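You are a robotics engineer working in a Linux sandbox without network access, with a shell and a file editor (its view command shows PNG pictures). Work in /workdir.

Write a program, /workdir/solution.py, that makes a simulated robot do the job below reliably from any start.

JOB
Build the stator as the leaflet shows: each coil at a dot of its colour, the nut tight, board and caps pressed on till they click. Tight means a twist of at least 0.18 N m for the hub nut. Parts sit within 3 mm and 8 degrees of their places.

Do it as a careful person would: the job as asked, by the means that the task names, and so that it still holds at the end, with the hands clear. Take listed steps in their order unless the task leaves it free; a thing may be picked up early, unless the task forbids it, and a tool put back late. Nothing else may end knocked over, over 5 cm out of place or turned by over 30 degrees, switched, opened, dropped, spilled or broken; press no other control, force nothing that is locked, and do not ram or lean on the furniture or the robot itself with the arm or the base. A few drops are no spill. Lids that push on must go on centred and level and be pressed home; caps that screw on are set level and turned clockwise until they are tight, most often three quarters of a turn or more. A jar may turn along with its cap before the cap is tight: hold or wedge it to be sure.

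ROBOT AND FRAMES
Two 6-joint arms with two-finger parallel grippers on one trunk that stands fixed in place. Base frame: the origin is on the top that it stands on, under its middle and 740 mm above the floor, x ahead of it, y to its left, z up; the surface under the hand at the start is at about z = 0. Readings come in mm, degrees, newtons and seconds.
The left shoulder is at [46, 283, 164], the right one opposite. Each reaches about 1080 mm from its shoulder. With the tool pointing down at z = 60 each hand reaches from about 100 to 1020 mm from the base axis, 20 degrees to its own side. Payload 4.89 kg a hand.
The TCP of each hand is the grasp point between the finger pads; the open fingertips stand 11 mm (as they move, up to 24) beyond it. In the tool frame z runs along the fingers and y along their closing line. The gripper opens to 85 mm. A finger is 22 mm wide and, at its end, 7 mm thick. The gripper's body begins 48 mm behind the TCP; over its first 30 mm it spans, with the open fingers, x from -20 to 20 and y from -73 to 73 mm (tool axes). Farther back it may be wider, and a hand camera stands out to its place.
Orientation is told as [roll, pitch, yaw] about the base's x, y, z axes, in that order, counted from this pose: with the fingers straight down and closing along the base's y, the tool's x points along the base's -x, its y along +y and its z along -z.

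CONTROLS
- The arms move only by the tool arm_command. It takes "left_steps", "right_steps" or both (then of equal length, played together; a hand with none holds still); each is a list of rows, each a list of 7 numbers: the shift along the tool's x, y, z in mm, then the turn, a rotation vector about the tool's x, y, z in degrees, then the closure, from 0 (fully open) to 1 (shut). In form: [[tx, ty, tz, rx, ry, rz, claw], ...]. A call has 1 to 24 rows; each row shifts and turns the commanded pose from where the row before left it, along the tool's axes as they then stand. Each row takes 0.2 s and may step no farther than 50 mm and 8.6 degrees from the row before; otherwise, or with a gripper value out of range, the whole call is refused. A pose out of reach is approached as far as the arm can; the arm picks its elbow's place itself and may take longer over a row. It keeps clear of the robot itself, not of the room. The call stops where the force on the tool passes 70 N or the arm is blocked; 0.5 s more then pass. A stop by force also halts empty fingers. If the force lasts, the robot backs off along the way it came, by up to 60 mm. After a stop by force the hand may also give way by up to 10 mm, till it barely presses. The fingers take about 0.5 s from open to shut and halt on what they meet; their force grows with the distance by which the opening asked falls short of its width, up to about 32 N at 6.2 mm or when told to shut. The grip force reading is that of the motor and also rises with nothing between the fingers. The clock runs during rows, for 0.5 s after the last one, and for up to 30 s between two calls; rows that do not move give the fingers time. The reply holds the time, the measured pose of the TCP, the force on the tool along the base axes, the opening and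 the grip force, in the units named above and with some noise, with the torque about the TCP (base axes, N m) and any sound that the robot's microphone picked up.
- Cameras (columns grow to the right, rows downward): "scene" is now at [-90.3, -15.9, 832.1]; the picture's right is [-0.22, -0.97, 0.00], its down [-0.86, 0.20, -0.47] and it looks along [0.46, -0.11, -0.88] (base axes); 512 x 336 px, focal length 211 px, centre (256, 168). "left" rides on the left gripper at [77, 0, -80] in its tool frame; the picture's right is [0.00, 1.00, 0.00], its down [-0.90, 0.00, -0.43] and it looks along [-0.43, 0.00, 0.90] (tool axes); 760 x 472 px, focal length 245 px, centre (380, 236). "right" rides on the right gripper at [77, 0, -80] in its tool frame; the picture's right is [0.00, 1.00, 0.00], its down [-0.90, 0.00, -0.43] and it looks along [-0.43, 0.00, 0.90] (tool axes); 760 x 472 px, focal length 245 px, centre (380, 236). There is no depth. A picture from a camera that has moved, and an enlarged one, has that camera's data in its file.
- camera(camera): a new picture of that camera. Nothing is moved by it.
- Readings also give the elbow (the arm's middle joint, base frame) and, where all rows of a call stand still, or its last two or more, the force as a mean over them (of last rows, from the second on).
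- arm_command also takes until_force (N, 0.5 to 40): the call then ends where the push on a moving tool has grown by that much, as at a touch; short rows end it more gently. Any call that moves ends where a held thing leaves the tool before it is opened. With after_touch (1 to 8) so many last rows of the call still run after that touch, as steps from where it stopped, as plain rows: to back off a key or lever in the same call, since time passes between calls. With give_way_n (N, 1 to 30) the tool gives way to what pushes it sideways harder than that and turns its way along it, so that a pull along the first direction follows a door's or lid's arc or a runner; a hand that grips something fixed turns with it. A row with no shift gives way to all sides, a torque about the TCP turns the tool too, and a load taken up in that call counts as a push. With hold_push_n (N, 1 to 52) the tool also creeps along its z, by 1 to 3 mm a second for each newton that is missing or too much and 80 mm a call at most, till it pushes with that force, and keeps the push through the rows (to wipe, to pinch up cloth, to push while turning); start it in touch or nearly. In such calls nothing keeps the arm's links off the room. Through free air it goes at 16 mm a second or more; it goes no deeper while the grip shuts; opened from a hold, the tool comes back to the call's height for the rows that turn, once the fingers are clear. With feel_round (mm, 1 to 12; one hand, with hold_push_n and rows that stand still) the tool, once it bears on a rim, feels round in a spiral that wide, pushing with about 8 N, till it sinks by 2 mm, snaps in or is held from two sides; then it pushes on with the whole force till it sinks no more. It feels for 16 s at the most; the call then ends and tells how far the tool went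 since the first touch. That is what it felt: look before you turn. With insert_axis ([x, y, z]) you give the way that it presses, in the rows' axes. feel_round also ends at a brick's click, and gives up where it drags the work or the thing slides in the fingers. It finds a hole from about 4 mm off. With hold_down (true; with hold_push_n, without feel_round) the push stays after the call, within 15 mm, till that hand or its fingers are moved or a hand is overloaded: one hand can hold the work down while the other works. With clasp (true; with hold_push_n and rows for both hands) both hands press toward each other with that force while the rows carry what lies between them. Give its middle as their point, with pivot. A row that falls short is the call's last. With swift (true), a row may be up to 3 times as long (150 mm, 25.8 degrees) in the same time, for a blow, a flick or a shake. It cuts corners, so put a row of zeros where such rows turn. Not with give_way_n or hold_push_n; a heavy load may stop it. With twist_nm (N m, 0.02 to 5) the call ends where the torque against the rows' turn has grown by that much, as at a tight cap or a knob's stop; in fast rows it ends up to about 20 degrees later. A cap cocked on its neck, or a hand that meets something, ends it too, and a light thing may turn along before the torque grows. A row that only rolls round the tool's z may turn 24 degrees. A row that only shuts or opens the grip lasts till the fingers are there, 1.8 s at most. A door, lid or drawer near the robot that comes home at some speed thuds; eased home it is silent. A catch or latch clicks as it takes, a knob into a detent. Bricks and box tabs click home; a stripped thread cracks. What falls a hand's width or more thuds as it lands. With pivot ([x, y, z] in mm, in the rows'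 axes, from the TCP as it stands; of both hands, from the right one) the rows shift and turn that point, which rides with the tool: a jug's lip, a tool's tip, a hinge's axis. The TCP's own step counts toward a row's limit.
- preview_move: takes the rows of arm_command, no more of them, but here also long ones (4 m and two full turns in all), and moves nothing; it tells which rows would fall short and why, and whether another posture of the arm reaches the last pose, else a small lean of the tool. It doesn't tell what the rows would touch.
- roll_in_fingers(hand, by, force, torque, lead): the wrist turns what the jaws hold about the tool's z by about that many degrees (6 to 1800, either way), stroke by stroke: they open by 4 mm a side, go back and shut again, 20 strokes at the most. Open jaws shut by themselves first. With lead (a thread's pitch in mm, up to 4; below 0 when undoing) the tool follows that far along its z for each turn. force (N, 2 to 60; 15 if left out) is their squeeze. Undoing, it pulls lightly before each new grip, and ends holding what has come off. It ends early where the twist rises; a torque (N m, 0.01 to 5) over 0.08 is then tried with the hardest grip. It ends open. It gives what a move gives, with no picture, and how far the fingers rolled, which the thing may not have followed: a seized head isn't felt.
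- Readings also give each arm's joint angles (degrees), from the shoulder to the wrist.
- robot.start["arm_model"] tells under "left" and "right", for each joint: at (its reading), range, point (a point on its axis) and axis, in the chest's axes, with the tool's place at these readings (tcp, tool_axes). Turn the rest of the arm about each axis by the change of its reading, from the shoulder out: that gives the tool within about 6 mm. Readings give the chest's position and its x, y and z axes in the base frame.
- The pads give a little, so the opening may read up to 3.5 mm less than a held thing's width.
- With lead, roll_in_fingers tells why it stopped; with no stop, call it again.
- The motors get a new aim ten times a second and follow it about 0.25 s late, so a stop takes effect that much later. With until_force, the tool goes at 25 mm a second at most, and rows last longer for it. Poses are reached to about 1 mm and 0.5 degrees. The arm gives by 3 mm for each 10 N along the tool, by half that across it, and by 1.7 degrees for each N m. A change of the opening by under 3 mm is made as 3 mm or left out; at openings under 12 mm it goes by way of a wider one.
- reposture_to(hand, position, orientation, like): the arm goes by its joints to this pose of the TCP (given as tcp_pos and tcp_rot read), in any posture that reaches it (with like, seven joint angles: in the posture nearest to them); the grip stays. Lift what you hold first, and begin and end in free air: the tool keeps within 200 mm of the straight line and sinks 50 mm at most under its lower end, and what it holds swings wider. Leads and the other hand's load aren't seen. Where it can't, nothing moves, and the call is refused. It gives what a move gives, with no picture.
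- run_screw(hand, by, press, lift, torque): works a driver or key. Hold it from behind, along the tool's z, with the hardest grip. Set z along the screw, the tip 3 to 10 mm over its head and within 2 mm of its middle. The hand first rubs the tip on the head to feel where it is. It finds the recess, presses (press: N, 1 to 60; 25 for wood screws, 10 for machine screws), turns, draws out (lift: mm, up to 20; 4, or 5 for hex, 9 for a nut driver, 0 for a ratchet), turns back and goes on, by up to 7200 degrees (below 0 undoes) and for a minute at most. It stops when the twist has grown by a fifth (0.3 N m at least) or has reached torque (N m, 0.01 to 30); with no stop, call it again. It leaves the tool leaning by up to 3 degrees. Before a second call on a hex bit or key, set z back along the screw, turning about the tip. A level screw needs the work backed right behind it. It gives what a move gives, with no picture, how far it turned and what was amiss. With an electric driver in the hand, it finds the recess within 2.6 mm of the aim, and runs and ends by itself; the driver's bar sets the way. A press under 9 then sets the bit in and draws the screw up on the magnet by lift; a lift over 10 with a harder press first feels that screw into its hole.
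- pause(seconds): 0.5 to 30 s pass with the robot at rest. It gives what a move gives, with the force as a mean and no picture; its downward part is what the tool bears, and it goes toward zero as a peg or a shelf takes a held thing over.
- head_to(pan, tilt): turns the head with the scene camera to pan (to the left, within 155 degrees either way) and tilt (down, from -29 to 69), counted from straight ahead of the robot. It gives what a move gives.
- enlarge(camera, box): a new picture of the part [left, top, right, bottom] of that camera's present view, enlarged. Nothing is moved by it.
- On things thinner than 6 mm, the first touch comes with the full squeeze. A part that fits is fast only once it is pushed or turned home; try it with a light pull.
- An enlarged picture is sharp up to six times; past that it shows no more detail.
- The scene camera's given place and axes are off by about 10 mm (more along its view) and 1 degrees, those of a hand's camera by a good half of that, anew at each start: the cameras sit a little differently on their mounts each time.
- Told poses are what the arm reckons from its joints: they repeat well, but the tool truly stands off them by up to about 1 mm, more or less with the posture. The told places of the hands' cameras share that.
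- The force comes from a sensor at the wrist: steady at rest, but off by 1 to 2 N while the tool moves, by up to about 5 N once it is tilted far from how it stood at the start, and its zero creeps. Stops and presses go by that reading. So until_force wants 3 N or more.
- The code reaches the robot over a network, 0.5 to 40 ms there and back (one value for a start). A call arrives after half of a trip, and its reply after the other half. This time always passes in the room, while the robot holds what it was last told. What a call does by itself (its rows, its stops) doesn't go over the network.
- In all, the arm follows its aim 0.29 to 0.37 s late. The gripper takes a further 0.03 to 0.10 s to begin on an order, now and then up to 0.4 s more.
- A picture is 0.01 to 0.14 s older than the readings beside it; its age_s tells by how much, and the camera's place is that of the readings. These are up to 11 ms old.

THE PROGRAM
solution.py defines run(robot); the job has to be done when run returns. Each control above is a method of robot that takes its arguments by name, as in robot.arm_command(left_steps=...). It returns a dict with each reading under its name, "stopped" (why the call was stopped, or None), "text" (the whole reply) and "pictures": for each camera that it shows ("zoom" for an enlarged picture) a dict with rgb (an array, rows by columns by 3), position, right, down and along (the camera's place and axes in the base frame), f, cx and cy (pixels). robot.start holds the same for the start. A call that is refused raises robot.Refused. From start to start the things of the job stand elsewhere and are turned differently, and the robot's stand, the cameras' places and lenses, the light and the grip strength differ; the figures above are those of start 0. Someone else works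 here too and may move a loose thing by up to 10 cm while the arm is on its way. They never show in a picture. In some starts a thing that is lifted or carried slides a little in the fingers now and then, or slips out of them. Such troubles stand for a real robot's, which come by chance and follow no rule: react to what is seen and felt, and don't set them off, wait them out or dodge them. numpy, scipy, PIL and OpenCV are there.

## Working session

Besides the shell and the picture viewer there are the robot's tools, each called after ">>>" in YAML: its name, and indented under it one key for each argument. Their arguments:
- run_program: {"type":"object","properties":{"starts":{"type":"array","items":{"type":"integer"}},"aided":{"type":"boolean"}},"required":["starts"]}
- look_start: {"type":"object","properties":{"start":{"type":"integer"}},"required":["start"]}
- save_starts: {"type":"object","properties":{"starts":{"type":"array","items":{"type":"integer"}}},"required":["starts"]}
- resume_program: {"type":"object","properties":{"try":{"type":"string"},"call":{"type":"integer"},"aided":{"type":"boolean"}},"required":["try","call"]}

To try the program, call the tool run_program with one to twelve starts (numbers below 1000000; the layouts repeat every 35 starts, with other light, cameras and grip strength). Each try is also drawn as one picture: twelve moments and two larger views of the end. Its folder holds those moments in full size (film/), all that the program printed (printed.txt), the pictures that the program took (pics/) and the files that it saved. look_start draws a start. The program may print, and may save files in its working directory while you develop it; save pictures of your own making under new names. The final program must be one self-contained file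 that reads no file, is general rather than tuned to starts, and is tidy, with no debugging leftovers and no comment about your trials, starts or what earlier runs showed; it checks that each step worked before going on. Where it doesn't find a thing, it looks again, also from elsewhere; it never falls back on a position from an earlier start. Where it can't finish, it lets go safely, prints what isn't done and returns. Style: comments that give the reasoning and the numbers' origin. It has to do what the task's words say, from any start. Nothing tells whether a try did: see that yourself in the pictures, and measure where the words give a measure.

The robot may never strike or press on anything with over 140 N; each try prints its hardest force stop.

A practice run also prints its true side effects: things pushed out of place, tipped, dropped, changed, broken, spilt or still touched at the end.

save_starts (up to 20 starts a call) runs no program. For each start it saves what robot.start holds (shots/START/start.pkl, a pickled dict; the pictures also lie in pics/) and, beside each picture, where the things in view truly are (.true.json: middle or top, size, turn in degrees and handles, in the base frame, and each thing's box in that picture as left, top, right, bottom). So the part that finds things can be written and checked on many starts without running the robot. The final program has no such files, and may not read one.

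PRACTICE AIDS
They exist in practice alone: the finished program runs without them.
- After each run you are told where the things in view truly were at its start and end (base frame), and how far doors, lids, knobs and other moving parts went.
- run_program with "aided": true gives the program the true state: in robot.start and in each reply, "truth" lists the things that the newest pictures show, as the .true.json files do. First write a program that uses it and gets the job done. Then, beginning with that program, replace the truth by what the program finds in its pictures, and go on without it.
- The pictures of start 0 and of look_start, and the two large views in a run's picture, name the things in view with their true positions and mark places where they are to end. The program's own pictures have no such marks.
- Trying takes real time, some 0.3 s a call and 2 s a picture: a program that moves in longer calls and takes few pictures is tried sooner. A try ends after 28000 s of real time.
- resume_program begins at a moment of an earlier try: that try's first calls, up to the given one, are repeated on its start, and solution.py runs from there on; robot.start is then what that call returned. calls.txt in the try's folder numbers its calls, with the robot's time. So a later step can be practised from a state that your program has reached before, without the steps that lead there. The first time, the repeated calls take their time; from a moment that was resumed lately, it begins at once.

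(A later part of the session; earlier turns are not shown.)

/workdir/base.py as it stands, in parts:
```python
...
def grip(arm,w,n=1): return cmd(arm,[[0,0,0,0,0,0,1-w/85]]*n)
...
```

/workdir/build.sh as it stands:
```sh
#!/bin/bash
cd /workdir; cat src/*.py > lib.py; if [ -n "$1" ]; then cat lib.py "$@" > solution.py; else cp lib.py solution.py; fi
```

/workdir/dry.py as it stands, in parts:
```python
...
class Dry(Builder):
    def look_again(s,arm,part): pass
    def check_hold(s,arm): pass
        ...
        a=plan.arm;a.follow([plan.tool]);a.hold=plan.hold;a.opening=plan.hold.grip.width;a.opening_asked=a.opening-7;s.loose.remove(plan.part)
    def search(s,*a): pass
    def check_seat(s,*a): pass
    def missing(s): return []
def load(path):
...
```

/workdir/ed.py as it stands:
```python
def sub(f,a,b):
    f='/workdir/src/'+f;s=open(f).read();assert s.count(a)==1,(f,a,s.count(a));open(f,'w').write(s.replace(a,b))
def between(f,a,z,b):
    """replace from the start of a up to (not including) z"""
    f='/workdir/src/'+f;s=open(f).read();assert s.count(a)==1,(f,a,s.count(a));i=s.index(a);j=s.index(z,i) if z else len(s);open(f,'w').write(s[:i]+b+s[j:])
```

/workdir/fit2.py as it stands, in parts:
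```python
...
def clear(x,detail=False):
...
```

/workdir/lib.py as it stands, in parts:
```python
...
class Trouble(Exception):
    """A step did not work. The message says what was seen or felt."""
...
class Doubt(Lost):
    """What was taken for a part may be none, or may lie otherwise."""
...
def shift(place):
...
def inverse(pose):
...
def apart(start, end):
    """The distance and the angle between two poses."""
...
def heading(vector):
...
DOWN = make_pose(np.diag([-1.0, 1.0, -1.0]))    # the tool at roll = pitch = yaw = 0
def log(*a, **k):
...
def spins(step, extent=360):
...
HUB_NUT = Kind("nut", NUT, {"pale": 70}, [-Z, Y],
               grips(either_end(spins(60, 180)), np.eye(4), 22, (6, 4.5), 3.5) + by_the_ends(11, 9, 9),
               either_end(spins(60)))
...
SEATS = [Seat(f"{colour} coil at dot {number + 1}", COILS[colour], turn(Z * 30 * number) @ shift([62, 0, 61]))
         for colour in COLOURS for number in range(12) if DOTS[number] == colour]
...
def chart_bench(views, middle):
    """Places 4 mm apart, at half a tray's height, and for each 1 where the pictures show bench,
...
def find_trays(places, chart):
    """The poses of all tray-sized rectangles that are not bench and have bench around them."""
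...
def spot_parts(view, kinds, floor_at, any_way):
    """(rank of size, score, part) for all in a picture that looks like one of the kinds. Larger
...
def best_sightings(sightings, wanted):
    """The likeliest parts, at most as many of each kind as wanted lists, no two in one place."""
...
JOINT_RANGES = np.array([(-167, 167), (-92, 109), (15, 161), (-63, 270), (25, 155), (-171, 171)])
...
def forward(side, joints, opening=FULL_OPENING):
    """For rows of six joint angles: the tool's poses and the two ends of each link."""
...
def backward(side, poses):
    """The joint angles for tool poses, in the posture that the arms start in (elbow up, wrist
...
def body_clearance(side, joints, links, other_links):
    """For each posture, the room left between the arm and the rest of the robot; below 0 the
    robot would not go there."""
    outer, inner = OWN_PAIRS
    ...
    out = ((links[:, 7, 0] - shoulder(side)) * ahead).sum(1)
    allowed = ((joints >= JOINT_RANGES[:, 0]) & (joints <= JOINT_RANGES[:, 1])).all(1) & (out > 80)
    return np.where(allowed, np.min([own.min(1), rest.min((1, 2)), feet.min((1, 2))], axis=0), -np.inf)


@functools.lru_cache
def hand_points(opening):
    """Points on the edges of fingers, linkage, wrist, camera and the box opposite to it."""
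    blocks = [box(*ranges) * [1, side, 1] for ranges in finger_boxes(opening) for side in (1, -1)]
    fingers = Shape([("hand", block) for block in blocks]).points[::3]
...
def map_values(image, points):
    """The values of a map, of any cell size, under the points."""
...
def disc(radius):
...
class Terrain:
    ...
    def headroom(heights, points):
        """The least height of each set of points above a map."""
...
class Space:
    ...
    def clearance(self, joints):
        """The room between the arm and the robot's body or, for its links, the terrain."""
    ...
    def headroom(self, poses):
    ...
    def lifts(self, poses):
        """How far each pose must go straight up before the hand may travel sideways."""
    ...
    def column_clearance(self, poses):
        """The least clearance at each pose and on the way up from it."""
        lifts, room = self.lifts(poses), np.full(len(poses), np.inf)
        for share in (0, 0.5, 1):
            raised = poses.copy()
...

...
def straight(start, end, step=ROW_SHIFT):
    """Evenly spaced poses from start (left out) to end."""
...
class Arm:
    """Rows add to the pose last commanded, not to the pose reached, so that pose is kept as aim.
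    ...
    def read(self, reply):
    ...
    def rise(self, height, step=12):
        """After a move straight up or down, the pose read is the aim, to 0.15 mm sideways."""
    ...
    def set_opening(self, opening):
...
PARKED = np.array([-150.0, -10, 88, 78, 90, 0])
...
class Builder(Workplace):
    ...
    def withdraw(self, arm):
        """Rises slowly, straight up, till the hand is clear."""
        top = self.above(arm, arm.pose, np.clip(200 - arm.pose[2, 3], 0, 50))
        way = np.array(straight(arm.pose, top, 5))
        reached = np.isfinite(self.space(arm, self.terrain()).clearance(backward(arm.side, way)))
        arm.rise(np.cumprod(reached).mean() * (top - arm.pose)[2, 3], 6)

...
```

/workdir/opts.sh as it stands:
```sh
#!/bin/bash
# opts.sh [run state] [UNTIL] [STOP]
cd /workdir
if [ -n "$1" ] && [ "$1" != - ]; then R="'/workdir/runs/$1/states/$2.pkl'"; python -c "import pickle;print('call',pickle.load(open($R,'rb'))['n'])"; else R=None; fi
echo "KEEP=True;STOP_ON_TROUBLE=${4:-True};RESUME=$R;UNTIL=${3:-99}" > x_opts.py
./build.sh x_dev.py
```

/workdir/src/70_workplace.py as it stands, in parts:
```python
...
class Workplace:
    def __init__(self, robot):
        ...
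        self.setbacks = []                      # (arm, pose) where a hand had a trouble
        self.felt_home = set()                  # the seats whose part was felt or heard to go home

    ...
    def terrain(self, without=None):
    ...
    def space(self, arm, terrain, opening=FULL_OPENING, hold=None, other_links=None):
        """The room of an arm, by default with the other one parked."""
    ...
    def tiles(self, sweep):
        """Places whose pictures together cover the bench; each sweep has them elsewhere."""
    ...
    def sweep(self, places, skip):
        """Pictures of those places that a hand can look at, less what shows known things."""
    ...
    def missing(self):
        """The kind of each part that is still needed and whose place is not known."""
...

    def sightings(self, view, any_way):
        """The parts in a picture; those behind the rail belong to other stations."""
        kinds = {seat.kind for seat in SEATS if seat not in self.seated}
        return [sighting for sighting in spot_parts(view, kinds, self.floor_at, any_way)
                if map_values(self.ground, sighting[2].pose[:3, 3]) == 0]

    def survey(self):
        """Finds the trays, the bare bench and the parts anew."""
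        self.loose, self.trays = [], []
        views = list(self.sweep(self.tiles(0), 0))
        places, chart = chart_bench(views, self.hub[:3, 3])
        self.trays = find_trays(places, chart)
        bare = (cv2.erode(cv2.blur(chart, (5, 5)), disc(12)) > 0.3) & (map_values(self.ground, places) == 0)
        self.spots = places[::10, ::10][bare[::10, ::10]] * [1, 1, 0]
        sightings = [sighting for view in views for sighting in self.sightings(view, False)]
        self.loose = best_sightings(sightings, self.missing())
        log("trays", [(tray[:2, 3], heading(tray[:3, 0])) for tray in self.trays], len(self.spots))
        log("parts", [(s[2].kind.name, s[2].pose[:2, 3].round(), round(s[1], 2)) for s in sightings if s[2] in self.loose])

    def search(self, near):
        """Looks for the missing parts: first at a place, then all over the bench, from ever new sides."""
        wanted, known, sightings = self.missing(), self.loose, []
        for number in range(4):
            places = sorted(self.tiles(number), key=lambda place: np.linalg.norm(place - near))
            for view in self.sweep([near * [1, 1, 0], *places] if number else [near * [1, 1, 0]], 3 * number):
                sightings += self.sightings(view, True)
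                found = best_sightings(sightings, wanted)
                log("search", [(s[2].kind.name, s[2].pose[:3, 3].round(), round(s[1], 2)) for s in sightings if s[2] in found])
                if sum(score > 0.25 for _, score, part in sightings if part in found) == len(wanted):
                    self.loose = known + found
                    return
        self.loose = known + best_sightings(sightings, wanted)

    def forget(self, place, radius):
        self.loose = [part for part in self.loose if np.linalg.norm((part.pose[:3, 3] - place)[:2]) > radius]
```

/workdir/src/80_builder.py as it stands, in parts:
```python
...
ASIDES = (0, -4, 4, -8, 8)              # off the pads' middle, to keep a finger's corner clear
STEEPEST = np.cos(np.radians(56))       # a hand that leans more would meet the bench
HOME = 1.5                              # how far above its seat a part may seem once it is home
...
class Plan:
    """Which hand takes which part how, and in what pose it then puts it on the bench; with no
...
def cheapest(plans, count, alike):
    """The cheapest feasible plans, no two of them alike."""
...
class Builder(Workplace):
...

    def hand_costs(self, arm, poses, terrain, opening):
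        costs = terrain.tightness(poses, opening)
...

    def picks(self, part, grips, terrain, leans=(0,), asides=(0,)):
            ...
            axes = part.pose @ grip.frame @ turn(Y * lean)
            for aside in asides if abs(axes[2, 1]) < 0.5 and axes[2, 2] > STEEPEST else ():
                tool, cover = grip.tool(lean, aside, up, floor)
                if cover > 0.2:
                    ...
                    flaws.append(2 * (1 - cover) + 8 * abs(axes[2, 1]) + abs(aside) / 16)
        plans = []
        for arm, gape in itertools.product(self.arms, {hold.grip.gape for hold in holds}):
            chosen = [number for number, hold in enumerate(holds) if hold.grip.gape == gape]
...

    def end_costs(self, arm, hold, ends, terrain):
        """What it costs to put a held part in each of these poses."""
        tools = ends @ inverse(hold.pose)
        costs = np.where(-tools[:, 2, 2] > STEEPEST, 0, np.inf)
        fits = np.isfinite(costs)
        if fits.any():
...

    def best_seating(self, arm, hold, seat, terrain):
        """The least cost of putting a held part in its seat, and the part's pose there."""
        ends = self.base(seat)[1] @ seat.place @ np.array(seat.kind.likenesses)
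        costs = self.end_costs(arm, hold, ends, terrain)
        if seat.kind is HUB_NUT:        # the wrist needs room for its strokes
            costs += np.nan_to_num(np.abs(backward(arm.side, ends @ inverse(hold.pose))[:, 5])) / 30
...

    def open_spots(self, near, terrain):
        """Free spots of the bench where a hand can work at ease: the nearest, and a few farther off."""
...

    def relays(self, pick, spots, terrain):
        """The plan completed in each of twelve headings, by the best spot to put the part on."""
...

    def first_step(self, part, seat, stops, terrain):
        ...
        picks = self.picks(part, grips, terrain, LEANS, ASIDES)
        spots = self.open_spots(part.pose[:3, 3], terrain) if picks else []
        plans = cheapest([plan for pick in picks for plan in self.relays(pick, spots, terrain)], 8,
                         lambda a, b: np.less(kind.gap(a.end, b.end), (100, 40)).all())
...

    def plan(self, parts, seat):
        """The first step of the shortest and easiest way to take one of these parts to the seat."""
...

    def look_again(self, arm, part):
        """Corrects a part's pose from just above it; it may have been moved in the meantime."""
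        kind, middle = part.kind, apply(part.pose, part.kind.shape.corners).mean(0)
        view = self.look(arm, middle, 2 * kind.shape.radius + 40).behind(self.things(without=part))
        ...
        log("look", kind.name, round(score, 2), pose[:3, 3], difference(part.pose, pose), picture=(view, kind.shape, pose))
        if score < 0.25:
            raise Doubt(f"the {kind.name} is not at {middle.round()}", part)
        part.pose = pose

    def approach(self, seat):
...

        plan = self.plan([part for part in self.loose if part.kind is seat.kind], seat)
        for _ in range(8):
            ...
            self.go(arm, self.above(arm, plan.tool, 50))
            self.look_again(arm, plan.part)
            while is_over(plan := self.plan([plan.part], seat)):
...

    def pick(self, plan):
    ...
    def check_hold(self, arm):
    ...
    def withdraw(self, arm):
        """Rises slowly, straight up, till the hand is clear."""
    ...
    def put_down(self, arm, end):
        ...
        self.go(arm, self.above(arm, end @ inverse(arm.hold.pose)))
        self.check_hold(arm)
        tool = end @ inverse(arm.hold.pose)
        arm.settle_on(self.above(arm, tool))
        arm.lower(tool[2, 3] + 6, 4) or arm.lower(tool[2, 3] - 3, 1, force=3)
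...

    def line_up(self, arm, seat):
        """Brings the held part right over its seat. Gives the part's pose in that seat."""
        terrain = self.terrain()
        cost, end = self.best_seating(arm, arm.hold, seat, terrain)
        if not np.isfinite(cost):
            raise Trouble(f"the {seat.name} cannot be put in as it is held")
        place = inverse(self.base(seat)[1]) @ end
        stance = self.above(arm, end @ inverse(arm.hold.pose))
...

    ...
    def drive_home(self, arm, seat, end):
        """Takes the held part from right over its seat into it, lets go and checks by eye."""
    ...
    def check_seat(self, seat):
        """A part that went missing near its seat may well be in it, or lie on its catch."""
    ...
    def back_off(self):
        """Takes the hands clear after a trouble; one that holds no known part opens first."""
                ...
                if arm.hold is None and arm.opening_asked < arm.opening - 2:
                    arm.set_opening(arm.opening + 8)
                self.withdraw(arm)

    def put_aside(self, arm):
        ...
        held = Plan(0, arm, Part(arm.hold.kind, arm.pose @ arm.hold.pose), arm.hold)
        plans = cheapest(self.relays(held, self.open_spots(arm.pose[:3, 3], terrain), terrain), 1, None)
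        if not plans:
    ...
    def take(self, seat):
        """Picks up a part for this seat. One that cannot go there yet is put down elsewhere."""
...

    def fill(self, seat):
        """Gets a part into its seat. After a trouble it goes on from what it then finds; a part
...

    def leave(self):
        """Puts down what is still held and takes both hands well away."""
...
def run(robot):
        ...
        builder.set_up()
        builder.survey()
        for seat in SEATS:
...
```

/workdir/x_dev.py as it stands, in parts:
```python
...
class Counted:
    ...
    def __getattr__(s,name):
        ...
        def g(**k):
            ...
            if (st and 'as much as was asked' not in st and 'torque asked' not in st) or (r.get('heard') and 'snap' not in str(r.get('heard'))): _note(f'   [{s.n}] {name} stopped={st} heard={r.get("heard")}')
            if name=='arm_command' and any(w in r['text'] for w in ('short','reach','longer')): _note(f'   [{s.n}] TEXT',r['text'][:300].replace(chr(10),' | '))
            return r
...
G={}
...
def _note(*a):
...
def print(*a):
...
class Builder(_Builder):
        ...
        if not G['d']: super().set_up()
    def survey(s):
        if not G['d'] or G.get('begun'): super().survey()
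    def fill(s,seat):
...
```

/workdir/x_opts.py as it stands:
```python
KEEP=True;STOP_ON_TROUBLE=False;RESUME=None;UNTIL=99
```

```bash
cd /workdir && cp -r src /tmp/src_1010 && cat > e1.py <<'E'
from ed import *
B='80_builder.py';W='70_workplace.py'
between(B,'''        plans = []
        for arm, gape in itertools.product(self.arms''','    def end_costs','''        plans = {arm: [] for arm in self.arms}
        for arm, gape in itertools.product(self.arms, {hold.grip.gape for hold in holds}):
            chosen = [number for number, hold in enumerate(holds) if hold.grip.gape == gape]
            tools = np.array([part.pose @ inverse(holds[number].pose) for number in chosen])
            plans[arm] += [Plan(cost + flaws[number], arm, part, holds[number])
                           for number, cost in zip(chosen, self.hand_costs(arm, tools, terrain, gape))]

        def alike(a, b):
            return a.hold.grip.gape == b.hold.grip.gape and np.abs(a.tool - b.tool)[:3, :3].max() < 0.12

        return [plan for arm in self.arms for plan in cheapest(plans[arm], 10, alike)]

''')
between(B,'    def open_spots','    def relays','''    def open_spots(self, arm, near, terrain):
        """Free spots of the bench where a hand can work at ease: the nearest, and a few farther off."""
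        spots = self.spots[map_values(terrain.widest, self.spots) == 0]
        spots = spots[np.argsort(np.linalg.norm(spots - near, axis=1))]
        spots = np.vstack([spots[:12], spots[12:150:6]])
        tools = np.array([shift(spot + 30 * Z) @ spin @ DOWN for spot in spots for spin in spins(90)])
        room = self.space(arm, terrain).column_clearance(tools.reshape(-1, 4, 4))
        return spots[(room.reshape(-1, 4) > 25).sum(1) >= 3][:20]

''')
sub(B,'''        spots = self.open_spots(part.pose[:3, 3], terrain) if picks else []
        plans = cheapest([plan for pick in picks for plan in self.relays(pick, spots, terrain)], 8,''','''        spots = {arm: self.open_spots(arm, part.pose[:3, 3], terrain) for arm in {pick.arm for pick in picks}}
        plans = cheapest([plan for pick in picks for plan in self.relays(pick, spots[pick.arm], terrain)], 8,''')
sub(B,'self.open_spots(arm.pose[:3, 3], terrain)','self.open_spots(arm, arm.pose[:3, 3], terrain)')
sub(B,'''    def look_again(self, arm, part):
        """Corrects a part's pose from just above it; it may have been moved in the meantime."""
        kind, middle''','''    def look_again(self, plan):
        """Corrects a part's pose from just above it; it may have been moved in the meantime."""
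        arm, part = plan.arm, plan.part
        kind, middle''')
sub(B,'''        if score < 0.25:
            raise Doubt(''','''        if score < 0.25:
            self.setbacks.append((arm, plan.tool))      # so that the next look is from another side
            raise Doubt(''')
sub(B,'self.look_again(arm, plan.part)','self.look_again(plan)')
between(B,'    def fill(self','    def leave','''    def recover(self, seat, trouble):
        """Takes the hands clear after a trouble, and finds again whatever it may have moved."""
        if isinstance(trouble, Doubt):
            self.doubts.append(trouble.part)
        if isinstance(trouble, Lost):
            self.forget(trouble.place, 120)
        self.back_off()
        if isinstance(trouble, Lost):
            if np.hypot(*(trouble.place - self.hub[:3, 3])[:2]) < 120:
                self.check_seat(seat)
            self.search(trouble.place)

    def fill(self, seat):
        """Gets a part into its seat. After a trouble it goes on from what it then finds; a part
        that twice will not go in is put down and taken anew."""
        trouble, tries = None, 0
        for _ in range(30):
            arm = next((arm for arm in self.arms if arm.hold), None)
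            try:
                if trouble:
                    self.recover(seat, trouble)
                elif arm and tries < 2:
                    tries += 1
                    self.drive_home(arm, seat, self.line_up(arm, seat))
                elif arm:
                    self.put_aside(arm)
                elif self.parts_for(seat) or self.search(self.hub[:3, 3]) or self.parts_for(seat):
                    tries = 0
                    self.take(seat)
                else:
                    print(f"the {seat.kind.name} was not found")
                    break
                trouble = None
            except Trouble as new_trouble:
                trouble = new_trouble
                print(trouble)
                log("trouble", fatal=True)
            if seat in self.seated:
                return
        raise Trouble(f"the {seat.name} could not be put in")

''')
sub(B,'plan = self.plan([part for part in self.loose if part.kind is seat.kind], seat)','plan = self.plan(self.parts_for(seat), seat)')
sub(B,'''    def hand_costs(self''','''    def parts_for(self, seat):
        return [part for part in self.loose if part.kind is seat.kind]

    def hand_costs(self''')
sub(B,'''                    arm.set_opening(arm.opening + 8)
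                self.withdraw(arm)
''','''                    arm.set_opening(arm.opening + 8)
                self.withdraw(arm)
''')
sub(W,'''        self.felt_home = set() ''','''        self.doubts = []                        # sightings that a closer look did not bear out
        self.felt_home = set() ''')
between(W,'    def sightings(self','    def forget','''    def sightings(self, view, any_way):
        """The parts in a picture. Those behind the rail belong to other stations, and each doubt
        about one halves its score."""
        kinds, found = {seat.kind for seat in SEATS if seat not in self.seated}, []
        for rank, score, part in spot_parts(view, kinds, self.floor_at, any_way):
            score /= 2 ** sum(other.kind is part.kind and apart(other.pose, part.pose)[0] < 15
                              for other in self.doubts)
            if score > 0.15 and map_values(self.ground, part.pose[:3, 3]) == 0:
                found.append((rank, score, part))
        return found

    def survey(self, number):
        """Looks over the whole bench, for each number from other sides, and finds the trays and
        the bare spots anew. Gives the pictures."""
        views = list(self.sweep(self.tiles(number), 3 * number))
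        places, chart = chart_bench(views, self.hub[:3, 3])
        self.trays = find_trays(places, chart)
        bare = (cv2.erode(cv2.blur(chart, (5, 5)), disc(12)) > 0.3) & (map_values(self.ground, places) == 0)
        self.spots = places[::10, ::10][bare[::10, ::10]] * [1, 1, 0]
        log("trays", [(tray[:2, 3], heading(tray[:3, 0])) for tray in self.trays], len(self.spots))
        return views

    def search(self, near=None):
        """Looks for the missing parts till each is seen well: first twice at the place where one
        was lost, then all over the bench."""
        looks = [] if near is None else [functools.partial(self.sweep, [near * [1, 1, 0]], skip) for skip in (0, 8)]
        looks += [functools.partial(self.survey, number) for number in range(3)]
        wanted, sightings, found = self.missing(), [], []
        for number, look in enumerate(looks):
            if sum(score > 0.25 for _, score, part in sightings if part in found) == len(wanted):
                break
            sightings += [sighting for view in look()
                          for sighting in self.sightings(view, near is not None or number > 0)]
            found = best_sightings(sightings, wanted)
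            log("search", [(s[2].kind.name, s[2].pose[:3, 3].round(), round(s[1], 2)) for s in sightings if s[2] in found])
        self.loose += found

''')
sub(B,'builder.survey()','builder.search()')
E
python e1.py; grep -n "parts_for(seat) or" -B3 -A6 src/80_builder.py
```

```text
389-                    self.drive_home(arm, seat, self.line_up(arm, seat))
390-                elif arm:
391-                    self.put_aside(arm)
392:                elif self.parts_for(seat) or self.search(self.hub[:3, 3]) or self.parts_for(seat):
393-                    tries = 0
394-                    self.take(seat)
395-                else:
396-                    print(f"the {seat.kind.name} was not found")
397-                    break
398-                trouble = None
```

```bash
cd /workdir && cat > e2.py <<'E'
from ed import *
B='80_builder.py'
between(B,'''                elif self.parts_for(seat) or''','''                trouble = None''','''                else:
                    if not self.parts_for(seat):
                        self.search()
                    if not self.parts_for(seat):
                        print(f"the {seat.kind.name} was not found")
                        break
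                    tries = 0
                    self.take(seat)
''')
E
python e2.py; cat > holds.py <<'E'
import re,sys,glob,numpy as np,collections
D=collections.defaultdict(list)
for a in sys.argv[1:]:
  for f in sorted(glob.glob(f'runs/{a}/log.txt')):
    seat=''
    for l in open(f):
        if '=== seat' in l: seat=l.split()[6:];seat=seat[1] if len(seat)>1 else seat[0]
        m=re.search(r'hold ([\d.]+) \[(.*)\] \[(.*)\]',l)
        if m: D[seat].append([float(m[1])]+[float(x) for x in (m[2]+' '+m[3]).split()])
np.set_printoptions(suppress=True,precision=1,linewidth=200)
for k,v in D.items():
    v=np.array(v);print(k,len(v),'share min',np.sort(v[:,0])[:4]*100,'dz',np.sort(np.abs(v[:,3]))[-5:],'dx',np.sort(np.abs(v[:,1]))[-4:],'swing',np.sort(np.abs(v[:,5]))[-8:])
E
python holds.py '027*' '024*'
```

```text
coil 64 share min [86. 87. 87. 87.] dz [0.8 0.8 0.8 0.9 3. ] dx [0.4 0.4 0.5 0.8] swing [0.7 0.7 0.7 0.8 0.8 1.  1.2 2.2]
plate 5 share min [85. 90. 91. 92.] dz [0.1 0.1 0.2 0.3 0.3] dx [0.1 0.2 0.3 0.3] swing [0.  0.  0.1 0.1 0.6]
spacer 4 share min [89. 94. 96. 96.] dz [0.  0.2 0.2 0.5] dx [0.  0.  0.1 0.1] swing [0.1 0.1 0.3 1. ]
nut 4 share min [78. 82. 84. 85.] dz [0.2 0.2 0.4 0.5] dx [0.  0.  0.1 0.1] swing [0.1 0.4 0.5 0.9]
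board 3 share min [80. 84. 90.] dz [0.  0.3 0.4] dx [0.  0.  0.1] swing [0.1 0.3 0.5]
cap 21 share min [52. 62. 76. 77.] dz [0.9 1.  1.  1.1 4. ] dx [0.1 0.1 0.1 0.2] swing [ 0.7  1.   1.   1.1  1.6  7.9  8.  14.2]
```

```bash
cd /workdir && cat > e3.py <<'E'
from ed import *
B='80_builder.py'
sub(B,'''    def end_costs(self, arm, hold, ends, terrain):
        """What it costs to put a held part in each of these poses."""
        tools = ends @ inverse(hold.pose)
        costs = np.where(-tools[:, 2, 2] > STEEPEST, 0, np.inf)
''','''    def end_costs(self, arm, hold, ends, terrain, lean=MOST_LEAN):
        """What it costs to put a held part in each of these poses, the tool leaning so far at most."""
        tools = ends @ inverse(hold.pose)
        costs = np.where(-tools[:, 2, 2] > np.cos(np.radians(lean)), 0, np.inf)
''')
sub(B,'''        costs = self.end_costs(arm, hold, ends, terrain)
        if seat.kind is HUB_NUT: ''','''        # The hand pushes and rolls along its own axis, so a part must not have swung far in it.
        costs = self.end_costs(arm, hold, ends, terrain, 3 if seat.kind is HUB_NUT else 10)
        if seat.kind is HUB_NUT: ''')
sub(B,'''STEEPEST = np.cos(np.radians(56))       # a hand that leans more would meet the bench''','''MOST_LEAN = 56                          # a hand that leans more would meet the bench''')
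sub(B,'''            for aside in asides if abs(axes[2, 1]) < 0.5 and axes[2, 2] > STEEPEST else ():
''','''            if abs(axes[2, 1]) > 0.5 or axes[2, 2] < np.cos(np.radians(MOST_LEAN)):
                continue
            for aside in asides:
''')
sub(B,'''        cost, end = self.best_seating(arm, arm.hold, seat, terrain)
        if not np.isfinite(cost):
            raise Trouble(f"the {seat.name} cannot be put in as it is held")
        place =''','''
        def seating():
            cost, end = self.best_seating(arm, arm.hold, seat, terrain)
            if not np.isfinite(cost):
                raise Trouble(f"the {seat.name} cannot be put in as it is held")
            return end

        end = seating()
        place =''')
sub(B,'''        self.check_hold(arm)
        end = self.measure_base''','''        self.check_hold(arm)
        seating()
        end = self.measure_base''')
E
python e3.py; sed -i 's/def look_again(s,arm,part): pass/def look_again(s,plan): pass/' dry.py
python - <<'E'
s=open('/workdir/x_dev.py').read()
s=s.replace('''    def survey(s):
        if not G['d'] or G.get('begun'): super().survey()''','''    def search(s,*a):
        if not G['d'] or G.get('begun'): super().search(*a)''')
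s=s.replace("""if name=='arm_command' and any(w in r['text'] for w in ('short','reach','longer')): _note(f'   [{s.n}] TEXT',r['text'][:300].replace(chr(10),' | '))""","""if name=='arm_command' and 'short' in r['text']: _note(f'   [{s.n}] TEXT',[l[:250] for l in r['text'].splitlines() if 'short' in l])""")
open('/workdir/x_dev.py','w').write(s)
E
./build.sh; OMP_NUM_THREADS=1 python dry.py '027*' '024*' '025*'
```

```text
start1 14s {'rows': 2051, 'relay board': 1, 'relay cap': 4} FAIL [] {}
start52 9s {'rows': 1804, 'relay cap': 3} FAIL [] {}
start53 14s {'rows': 1848, 'relay cap': 5} FAIL [] {}
start54 15s {'rows': 2132, 'relay coil': 1, 'relay cap': 5} FAIL [] {}
start55 9s {'rows': 1646, 'relay cap': 3} FAIL [] {}
start67 14s {'rows': 1864, 'relay cap': 5} FAIL ['nut'] {'the nut was not found': 1}
start1 13s {'rows': 2046, 'relay board': 1, 'relay cap': 4} FAIL [] {}
start2 10s {'rows': 1708, 'relay cap': 3} FAIL ['yellow coil at dot 8', 'blue coil at dot 12'] {'the yellow coil was not found': 1, 'the blue coil was not found': 1}
start3 12s {'rows': 1889, 'relay cap': 4} FAIL [] {}
start4 9s {'rows': 1701, 'relay cap': 3} FAIL [] {}
start40 11s {'rows': 1821, 'relay cap': 4} FAIL [] {}
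start41 14s {'rows': 1872, 'relay cap': 5} FAIL [] {}
start42 8s {'rows': 1639, 'relay cap': 3} FAIL [] {}
start43 10s {'rows': 1918, 'relay cap': 4} FAIL [] {}
start44 14s {'rows': 1813, 'relay cap': 5} FAIL [] {}
start45 13s {'rows': 1881, 'relay cap': 4} FAIL [] {}
start46 12s {'rows': 2120, 'relay coil': 2, 'relay cap': 4} FAIL [] {}
start47 10s {'rows': 1801, 'relay cap': 15} FAIL ['blue cap'] {'the left arm has no free way to [329. -70. 162.]': 2, 'the left arm has no free way to [ 430. -400.  107.]': 12}
start48 6s {'rows': 1562, 'relay cap': 1} FAIL [] {}
start49 13s {'rows': 1746, 'relay board': 1, 'relay cap': 4} FAIL [] {}
start50 15s {'rows': 1952, 'relay coil': 1, 'relay cap': 5} FAIL ['blue coil at dot 12'] {'the blue coil was not found': 1}
start51 8s {'rows': 1755, 'relay coil': 1, 'relay cap': 2} FAIL [] {}
```

```bash
cd /workdir && cat > t17.py <<'E'
from dry import *
run,name=sys.argv[1:3]
b=load(f'runs/{run}/states/0.pkl')
for s in SEATS[:16]: b.fill(s)
seat=[s for s in SEATS if s.name==name][0];kind=seat.kind
ot=Arm.travel
def travel(a,goal,space):
    try: ot(a,goal,space);print(a.name,'ok',goal[:3,3].round(),goal[:3,2].round(1),a.joints.round())
    except Trouble as e:
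        ends=np.array([a.aim,goal]);ends=np.array([shift(Z*l)@p for l,p in zip(space.lifts(ends),ends)])
        q=backward(a.side,ends);print('FAIL',ends[:,:3,3].round(),ends[:,:3,2].round(1),q.round(),space.clearance(q),space.headroom(ends),b.leaflet[:2,3],b.hub[:2,3])
        for l in (25,70,150,280):
            e2=np.array([shift(Z*l)@p for p in ends]);print(l,space.clearance(backward(a.side,e2)),space.headroom(e2))
        sys.exit()
Arm.travel=travel
b.fill(seat)
E
OMP_NUM_THREADS=1 python t17.py 025_start47 'blue cap' 2>&1 | head -60
```

```text
left ok [ 494. -221.   97.] [ 0.5  0.5 -0.7] [ 58.  55.  51.  90. 133. 113.]
left ok [ 440. -383.  103.] [-0.4 -0.6 -0.7] [ 45.  53.  62. 130.  47. 111.]
left ok [ 430. -400.   96.] [ 0.  0. -1.] [ 57.  70.  16.  86.  90. 117.]
FAIL [[ 430. -400.  107.]
 [ 329.  -70.  162.]] [[ 0.  0. -1.]
 [ 0.  0. -1.]] [[ 57.  70.  14.  84.  90. 117.]
 [ 47.  12. 104. 116.  90. 107.]] [ -inf 92.78] [17. 17.] [565.38 -46.  ] [349.94 -40.36]
25 [ -inf 92.78] [42. 42.]
70 [ -inf 92.78] [87. 87.]
150 [ -inf 92.78] [167. 167.]
280 [ -inf 92.78] [297. 297.]
```

```bash
cd /workdir && cat > e4.py <<'E'
from ed import *
B='80_builder.py'
between('40_body.py','''    allowed = ((joints''','''

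@functools.lru_cache
def hand_points''','''    # A degree to a joint's limit counts as 3 mm.
    limits = 3 * np.minimum(joints - JOINT_RANGES[:, 0], JOINT_RANGES[:, 1] - joints)
    return np.min([own.min(1), rest.min((1, 2)), feet.min((1, 2)), limits.min(1), out - 80], axis=0)
''')
sub('50_room.py','''        """The least clearance at each pose and on the way up from it."""
        lifts, room = self.lifts(poses), np.full(len(poses), np.inf)''','''        """The least clearance at each pose and on the way up from it; a coil that is taken there
        hangs 40 mm below the fingers."""
        lifts, room = self.lifts(poses) + 40, np.full(len(poses), np.inf)''')
sub(B,'''        way = np.array(straight(arm.pose, top, 5))
        reached = np.isfinite(self.space(arm, self.terrain()).clearance(backward(arm.side, way)))
        arm.rise(np.cumprod(reached).mean() * (top - arm.pose)[2, 3], 6)''','''        way = np.array(straight(arm.pose, top, 5))
        room = self.space(arm, self.terrain(), arm.opening).clearance(backward(arm.side, way))
        arm.rise(np.cumprod(room >= min(room[0], 0) - 6).mean() * (top - arm.pose)[2, 3], 6)''')
sub(B,'''"""Rises slowly, straight up, till the hand is clear."""''','''"""Rises slowly, straight up, till the hand is clear or the arm has no more room."""''')
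E
python e4.py; ./build.sh; OMP_NUM_THREADS=1 python dry.py '027*' '024*' '025*'; python -c "
from lib import *
print(body_clearance(1,PARKED[None],forward(1,PARKED)[1],forward(-1,PARKED)[1][0]))"
```

```text
start1 14s {'rows': 2085, 'relay board': 1, 'relay cap': 4} FAIL [] {}
start52 10s {'rows': 1783, 'relay cap': 3} FAIL [] {}
start53 14s {'rows': 1848, 'relay cap': 5} FAIL [] {}
start54 15s {'rows': 2139, 'relay coil': 1, 'relay cap': 5} FAIL [] {}
start55 9s {'rows': 1646, 'relay cap': 3} FAIL [] {}
start67 14s {'rows': 1842, 'relay cap': 5} FAIL ['nut'] {'the nut was not found': 1}
start1 13s {'rows': 2080, 'relay board': 1, 'relay cap': 4} FAIL [] {}
start2 10s {'rows': 1708, 'relay cap': 3} FAIL ['yellow coil at dot 8', 'blue coil at dot 12'] {'the yellow coil was not found': 1, 'the blue coil was not found': 1}
start3 12s {'rows': 1889, 'relay cap': 4} FAIL [] {}
start4 12s {'rows': 1850, 'relay cap': 4} FAIL [] {}
start40 11s {'rows': 1818, 'relay cap': 4} FAIL [] {}
start41 14s {'rows': 1872, 'relay cap': 5} FAIL [] {}
start42 9s {'rows': 1785, 'relay cap': 3} FAIL [] {}
start43 11s {'rows': 1957, 'relay coil': 1, 'relay cap': 4} FAIL [] {}
start44 14s {'rows': 1813, 'relay cap': 5} FAIL [] {}
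start45 13s {'rows': 1880, 'relay cap': 4} FAIL [] {}
start46 12s {'rows': 2141, 'relay coil': 2, 'relay cap': 4} FAIL [] {}
start47 9s {'rows': 1633, 'relay cap': 3} FAIL [] {}
start48 6s {'rows': 1476, 'relay cap': 1} FAIL [] {}
start49 13s {'rows': 1746, 'relay board': 1, 'relay cap': 4} FAIL [] {}
start50 15s {'rows': 1985, 'relay coil': 1, 'relay cap': 5} FAIL ['blue coil at dot 12'] {'the blue coil was not found': 1}
start51 8s {'rows': 1742, 'relay coil': 1, 'relay cap': 2} FAIL [] {}
[51.]
```

```bash
cd /workdir && ./opts.sh - - 99 False; df -h /workdir | tail -1; du -sh runs
```

```text
/dev/vda        252G  5.0G   77G   7% /
3.4G	runs
```

>>> run_program:
  starts: [1,67,49,54,2,0]
  aided: true

```text
start 1: the program ran to its end; ended at 3488 s after 1076 calls; force stops 0; side effects: none; picture: runs/030_start1/film.png
truly, at the start (base frame, mm): yellow coil segment middle [316.0, -373.0, 28.0], turned 11.0 degrees; yellow coil segment middle [215.0, 147.0, 28.0], turned -14.0 degrees; green coil segment middle [227.0, -324.0, 28.0], turned 14.0 degrees; green coil segment middle [305.0, 194.0, 28.0], turned -18.0 degrees; blue coil segment middle [282.0, -238.0, 28.0], turned 17.0 degrees; blue coil segment middle [252.0, 282.0, 28.0], turned -15.0 degrees; yellow coil segment middle [210.0, -256.0, 28.0], turned 13.0 degrees; yellow coil segment middle [324.0, 262.0, 28.0], turned -19.0 degrees; green coil segment middle [244.0, -392.0, 28.0], turned 16.0 degrees; green coil segment middle [286.0, 127.0, 28.0], turned -16.0 degrees; blue coil segment middle [299.0, -306.0, 28.0], turned 12.0 degrees; blue coil segment middle [234.0, 214.0, 28.0], turned -13.0 degrees; terminal plate middle [47.0, -255.0, 7.0], turned 17.0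 degrees; brass spacer middle [-91.0, 210.0, 6.0], turned 157.0 degrees; hall board middle [-53.0, -377.0, 7.0], turned 53.0 degrees; hub nut middle [41.0, 289.0, 6.0], turned -12.0 degrees
truly, at the end (base frame, mm): yellow coil segment middle [96.0, -90.0, 61.0], turned -151.0 degrees; yellow coil segment middle [89.0, -59.0, 61.0], turned 179.0 degrees; green coil segment middle [182.0, -7.0, 61.0], turned 59.0 degrees; green coil segment middle [118.0, -112.0, 61.0], turned -121.0 degrees; blue coil segment middle [120.0, -6.0, 61.0], turned 119.0 degrees; blue coil segment middle [202.0, -92.0, 61.0], turned -31.0 degrees; yellow coil segment middle [204.0, -30.0, 61.0], turned 29.0 degrees; yellow coil segment middle [211.0, -61.0, 61.0], turned -1.0 degrees; green coil segment middle [149.0, -121.0, 61.0], turned -91.0 degrees; green coil segment middle [151.0, 1.0, 61.0], turned 89.0 degrees; blue coil segment middle [180.0, -113.0, 61.0], turned -60.0 degrees; blue coil segment middle [97.0, -27.0, 61.0], turned 149.0 degrees; terminal plate middle [150.0, -60.0, 80.0], turned -1.0 degrees; hall board middle [-53.0, -377.0, 7.0], turned 53.0 degrees; yellow terminal cap middle [34.0, 227.0, 7.0], turned -99.0 degrees; green terminal cap middle [49.0, 157.0, 7.0], turned 151.0 degrees
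[418] no hand can take the hall board to its seat
[423] no hand can take the hall board to its seat
[524] no hand can take the hall board to its seat
[623] no hand can take the hall board to its seat
[718] the hall board is not at [-296. -692.    7.]
[897] the hall board is not at [350. 589.   7.]
[1073] the hall board was not found
[1073] Stopped: the hall board could not be put in
[1076] Not done: hall board, blue cap, green cap, yellow cap

start 67: the program ran to its end; ended at 1610 s after 639 calls; force stops 0; side effects: none; picture: runs/030_start67/film.png
truly, at the start (base frame, mm): yellow coil segment middle [335.0, -281.0, 28.0], turned -19.0 degrees; yellow coil segment middle [269.0, 219.0, 28.0], turned 14.0 degrees; green coil segment middle [283.0, -193.0, 28.0], turned -16.0 degrees; green coil segment middle [327.0, 302.0, 28.0], turned 10.0 degrees; blue coil segment middle [374.0, -147.0, 28.0], turned -13.0 degrees; blue coil segment middle [240.0, 356.0, 28.0], turned 13.0 degrees; yellow coil segment middle [303.0, -126.0, 28.0], turned -17.0 degrees; yellow coil segment middle [313.0, 371.0, 28.0], turned 9.0 degrees; green coil segment middle [264.0, -260.0, 28.0], turned -14.0 degrees; green coil segment middle [342.0, 234.0, 28.0], turned 12.0 degrees; blue coil segment middle [354.0, -214.0, 28.0], turned -18.0 degrees; blue coil segment middle [255.0, 287.0, 28.0], turned 15.0 degrees; terminal plate middle [28.0, -154.0, 7.0], turned 93.0 degrees; brass spacer middle [151.0, 377.0, 6.0], turned 124.0 degrees; hall board middle [-58.0, -320.0, 7.0], turned 175.0 degrees; yellow terminal cap middle [150.0, 218.0, 7.0], turned 152.0 degrees
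truly, at the end (base frame, mm): yellow coil segment middle [211.0, 39.0, 61.0], turned -1.0 degrees; yellow coil segment middle [89.0, 41.0, 61.0], turned 179.0 degrees; green coil segment middle [181.0, 93.0, 61.0], turned 59.0 degrees; green coil segment middle [118.0, -12.0, 61.0], turned -121.0 degrees; blue coil segment middle [120.0, 94.0, 61.0], turned 119.0 degrees; blue coil segment middle [180.0, -14.0, 61.0], turned -60.0 degrees; yellow coil segment middle [203.0, 70.0, 61.0], turned 30.0 degrees; yellow coil segment middle [96.0, 11.0, 61.0], turned -152.0 degrees; green coil segment middle [149.0, -21.0, 61.0], turned -91.0 degrees; green coil segment middle [151.0, 101.0, 61.0], turned 89.0 degrees; blue coil segment middle [203.0, 8.0, 61.0], turned -31.0 degrees; blue coil segment middle [97.0, 71.0, 61.0], turned 149.0 degrees; terminal plate middle [150.0, 40.0, 80.0], turned -1.0 degrees; brass spacer middle [150.0, 40.0, 93.0], turned 123.0 degrees; hall board middle [119.0, 40.0, 83.0], turned -1.0 degrees; yellow terminal cap middle [170.0, 10.0, 87.0], turned 2.0 degrees
[381] no hand can take the spacer to its seat
[639] The stator is built.

start 49: the program ran to its end; ended at 1478 s after 594 calls; force stops 0; side effects: none; picture: runs/030_start49/film.png
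truly, at the start (base frame, mm): yellow coil segment middle [270.0, -292.0, 28.0], turned -28.0 degrees; yellow coil segment middle [298.0, 178.0, 28.0], turned 21.0 degrees; green coil segment middle [233.0, -197.0, 28.0], turned -25.0 degrees; green coil segment middle [344.0, 268.0, 28.0], turned 17.0 degrees; blue coil segment middle [330.0, -166.0, 28.0], turned -22.0 degrees; blue coil segment middle [251.0, 310.0, 28.0], turned 20.0 degrees; yellow coil segment middle [263.0, -134.0, 28.0], turned -26.0 degrees; yellow coil segment middle [321.0, 334.0, 28.0], turned 16.0 degrees; green coil segment middle [203.0, -260.0, 28.0], turned -23.0 degrees; green coil segment middle [368.0, 202.0, 28.0], turned 19.0 degrees; blue coil segment middle [300.0, -229.0, 28.0], turned -27.0 degrees; blue coil segment middle [275.0, 244.0, 28.0], turned 22.0 degrees; terminal plate middle [44.0, -154.0, 7.0], turned 11.0 degrees; brass spacer middle [-58.0, 316.0, 6.0], turned 106.0 degrees; hall board middle [84.0, -300.0, 7.0], turned 61.0 degrees; segment tray middle [312.0, 257.0, 9.0], turned 109.0 degrees
truly, at the end (base frame, mm): yellow coil segment middle [96.0, 10.0, 61.0], turned -151.0 degrees; yellow coil segment middle [204.0, 70.0, 61.0], turned 28.0 degrees; green coil segment middle [118.0, -13.0, 61.0], turned -121.0 degrees; green coil segment middle [151.0, 102.0, 61.0], turned 89.0 degrees; blue coil segment middle [120.0, 94.0, 61.0], turned 119.0 degrees; blue coil segment middle [180.0, -14.0, 61.0], turned -60.0 degrees; yellow coil segment middle [211.0, 40.0, 61.0], turned -1.0 degrees; yellow coil segment middle [88.0, 41.0, 61.0], turned 179.0 degrees; green coil segment middle [150.0, -21.0, 61.0], turned -90.0 degrees; green coil segment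 middle [182.0, 92.0, 61.0], turned 59.0 degrees; blue coil segment middle [203.0, 9.0, 61.0], turned -30.0 degrees; blue coil segment middle [97.0, 71.0, 61.0], turned 149.0 degrees; terminal plate middle [150.0, 40.0, 80.0], turned -1.0 degrees; brass spacer middle [150.0, 40.0, 93.0], turned 2.0 degrees; hall board middle [119.0, 41.0, 83.0], turned -1.0 degrees; yellow terminal cap middle [171.0, 11.0, 87.0], turned 82.0 degrees
[594] The stator is built.

start 54: the program ran to its end; ended at 1513 s after 592 calls; force stops 0; side effects: none; picture: runs/030_start54/film.png
truly, at the start (base frame, mm): yellow coil segment middle [152.0, 142.0, 28.0], turned -151.0 degrees; yellow coil segment middle [313.0, -344.0, 28.0], turned 180.0 degrees; green coil segment middle [252.0, 122.0, 28.0], turned -148.0 degrees; blue coil segment middle [227.0, 24.0, 28.0], turned -145.0 degrees; yellow coil segment middle [289.0, 63.0, 28.0], turned -149.0 degrees; green coil segment middle [215.0, 182.0, 28.0], turned -146.0 degrees; green coil segment middle [239.0, -341.0, 28.0], turned 178.0 degrees; blue coil segment middle [190.0, 83.0, 28.0], turned -150.0 degrees; blue coil segment middle [311.0, -413.0, 28.0], turned -179.0 degrees; terminal plate middle [498.0, -100.0, 7.0], turned 5.0 degrees; brass spacer middle [211.0, -229.0, 6.0], turned 126.0 degrees; hall board middle [401.0, 109.0, 7.0], turned -15.0 degrees; yellow terminal cap middle [474.0, -427.0, 7.0], turned -4.0 degrees; green terminal cap middle [457.0, -214.0, 7.0], turned -25.0 degrees; blue terminal cap middle [471.0, -356.0, 7.0], turned -178.0 degrees; hub nut middle [517.0, -322.0, 6.0], turned -164.0 degrees
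truly, at the end (base frame, mm): yellow coil segment middle [411.0, -141.0, 61.0], turned -1.0 degrees; yellow coil segment middle [289.0, -139.0, 61.0], turned 179.0 degrees; green coil segment middle [349.0, -201.0, 61.0], turned -91.0 degrees; green coil segment middle [352.0, -79.0, 61.0], turned 89.0 degrees; blue coil segment middle [379.0, -194.0, 61.0], turned -62.0 degrees; blue coil segment middle [297.0, -108.0, 61.0], turned 148.0 degrees; yellow coil segment middle [296.0, -169.0, 61.0], turned -151.0 degrees; yellow coil segment middle [404.0, -111.0, 61.0], turned 29.0 degrees; green coil segment middle [382.0, -88.0, 61.0], turned 58.0 degrees; green coil segment middle [318.0, -192.0, 61.0], turned -121.0 degrees; blue coil segment middle [321.0, -86.0, 61.0], turned 119.0 degrees; blue coil segment middle [403.0, -172.0, 61.0], turned -31.0 degrees; terminal plate middle [350.0, -140.0, 80.0], turned 179.0 degrees; brass spacer middle [350.0, -140.0, 93.0], turned 140.0 degrees; hall board middle [381.0, -141.0, 83.0], turned 179.0 degrees; yellow terminal cap middle [330.0, -110.0, 87.0], turned 105.0 degrees
[592] The stator is built.

start 2: the program ran to its end; ended at 1554 s after 615 calls; force stops 0; side effects: none; picture: runs/030_start2/film.png
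truly, at the start (base frame, mm): yellow coil segment middle [178.0, 186.0, 28.0], turned 179.0 degrees; yellow coil segment middle [332.0, -312.0, 28.0], turned 169.0 degrees; green coil segment middle [254.0, 118.0, 28.0], turned -178.0 degrees; green coil segment middle [244.0, -364.0, 28.0], turned 165.0 degrees; blue coil segment middle [182.0, 46.0, 28.0], turned -175.0 degrees; blue coil segment middle [300.0, -448.0, 28.0], turned 168.0 degrees; yellow coil segment middle [256.0, 48.0, 28.0], turned -179.0 degrees; yellow coil segment middle [228.0, -432.0, 28.0], turned 164.0 degrees; green coil segment middle [252.0, 188.0, 28.0], turned -176.0 degrees; green coil segment middle [260.0, -295.0, 28.0], turned 167.0 degrees; blue coil segment middle [180.0, 116.0, 28.0], turned 180.0 degrees; blue coil segment middle [316.0, -380.0, 28.0], turned 170.0 degrees; terminal plate middle [422.0, 109.0, 7.0], turned -149.0 degrees; brass spacer middle [351.0, -537.0, 6.0], turned 93.0 degrees; hall board middle [495.0, 252.0, 7.0], turned -130.0 degrees; yellow terminal cap middle [424.0, -367.0, 7.0], turned -4.0 degrees
truly, at the end (base frame, mm): yellow coil segment middle [411.0, -141.0, 61.0], turned -1.0 degrees; yellow coil segment middle [296.0, -169.0, 61.0], turned -151.0 degrees; green coil segment middle [381.0, -87.0, 61.0], turned 60.0 degrees; green coil segment middle [350.0, -201.0, 61.0], turned -91.0 degrees; blue coil segment middle [380.0, -194.0, 61.0], turned -61.0 degrees; blue coil segment middle [298.0, -108.0, 61.0], turned 149.0 degrees; yellow coil segment middle [289.0, -139.0, 61.0], turned 179.0 degrees; yellow coil segment middle [403.0, -110.0, 61.0], turned 29.0 degrees; green coil segment middle [352.0, -79.0, 61.0], turned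 89.0 degrees; green coil segment middle [318.0, -193.0, 61.0], turned -121.0 degrees; blue coil segment middle [320.0, -87.0, 61.0], turned 119.0 degrees; blue coil segment middle [403.0, -171.0, 61.0], turned -31.0 degrees; terminal plate middle [350.0, -140.0, 80.0], turned 179.0 degrees; brass spacer middle [351.0, -140.0, 93.0], turned 123.0 degrees; hall board middle [381.0, -141.0, 83.0], turned 179.0 degrees; yellow terminal cap middle [330.0, -110.0, 87.0], turned -78.0 degrees
[241] the green coil at dot 9 cannot be put in as it is held
[242] the green coil at dot 9 cannot be put in as it is held
[615] The stator is built.

start 0: the program ran to its end; ended at 1555 s after 597 calls; force stops 0; side effects: none; picture: runs/030_start0/film.png
truly, at the start (base frame, mm): yellow coil segment middle [163.0, 179.0, 28.0], turned -178.0 degrees; yellow coil segment middle [308.0, -331.0, 28.0], turned -177.0 degrees; green coil segment middle [243.0, 116.0, 28.0], turned -175.0 degrees; green coil segment middle [236.0, -402.0, 28.0], turned 179.0 degrees; blue coil segment middle [175.0, 39.0, 28.0], turned -172.0 degrees; blue coil segment middle [311.0, -471.0, 28.0], turned -178.0 degrees; yellow coil segment middle [249.0, 46.0, 28.0], turned -176.0 degrees; green coil segment middle [237.0, 185.0, 28.0], turned -173.0 degrees; green coil segment middle [235.0, -332.0, 28.0], turned -179.0 degrees; blue coil segment middle [169.0, 109.0, 28.0], turned -177.0 degrees; blue coil segment middle [310.0, -400.0, 28.0], turned -176.0 degrees; terminal plate middle [401.0, 38.0, 7.0], turned 14.0 degrees; hall board middle [487.0, -138.0, 7.0], turned -28.0 degrees; yellow terminal cap middle [519.0, -428.0, 7.0], turned 63.0 degrees; green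 terminal cap middle [508.0, -251.0, 11.0], turned -66.0 degrees; blue terminal cap middle [390.0, -359.0, 7.0], turned 99.0 degrees
truly, at the end (base frame, mm): yellow coil segment middle [411.0, -141.0, 61.0], turned 0.0 degrees; yellow coil segment middle [296.0, -169.0, 61.0], turned -152.0 degrees; green coil segment middle [349.0, -201.0, 61.0], turned -91.0 degrees; green coil segment middle [352.0, -78.0, 61.0], turned 88.0 degrees; blue coil segment middle [380.0, -194.0, 61.0], turned -61.0 degrees; blue coil segment middle [298.0, -107.0, 61.0], turned 148.0 degrees; yellow coil segment middle [289.0, -139.0, 61.0], turned 179.0 degrees; yellow coil segment middle [404.0, -110.0, 61.0], turned 29.0 degrees; green coil segment middle [382.0, -87.0, 61.0], turned 59.0 degrees; green coil segment middle [318.0, -192.0, 61.0], turned -121.0 degrees; blue coil segment middle [320.0, -86.0, 61.0], turned 118.0 degrees; blue coil segment middle [403.0, -172.0, 61.0], turned -31.0 degrees; terminal plate middle [350.0, -140.0, 80.0], turned 178.0 degrees; brass spacer middle [350.0, -140.0, 93.0], turned 179.0 degrees; hall board middle [381.0, -141.0, 83.0], turned 178.0 degrees; yellow terminal cap middle [330.0, -110.0, 87.0], turned -63.0 degrees
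[467] the fingers shut to 6 mm on the blue cap
[597] The stator is built.
```

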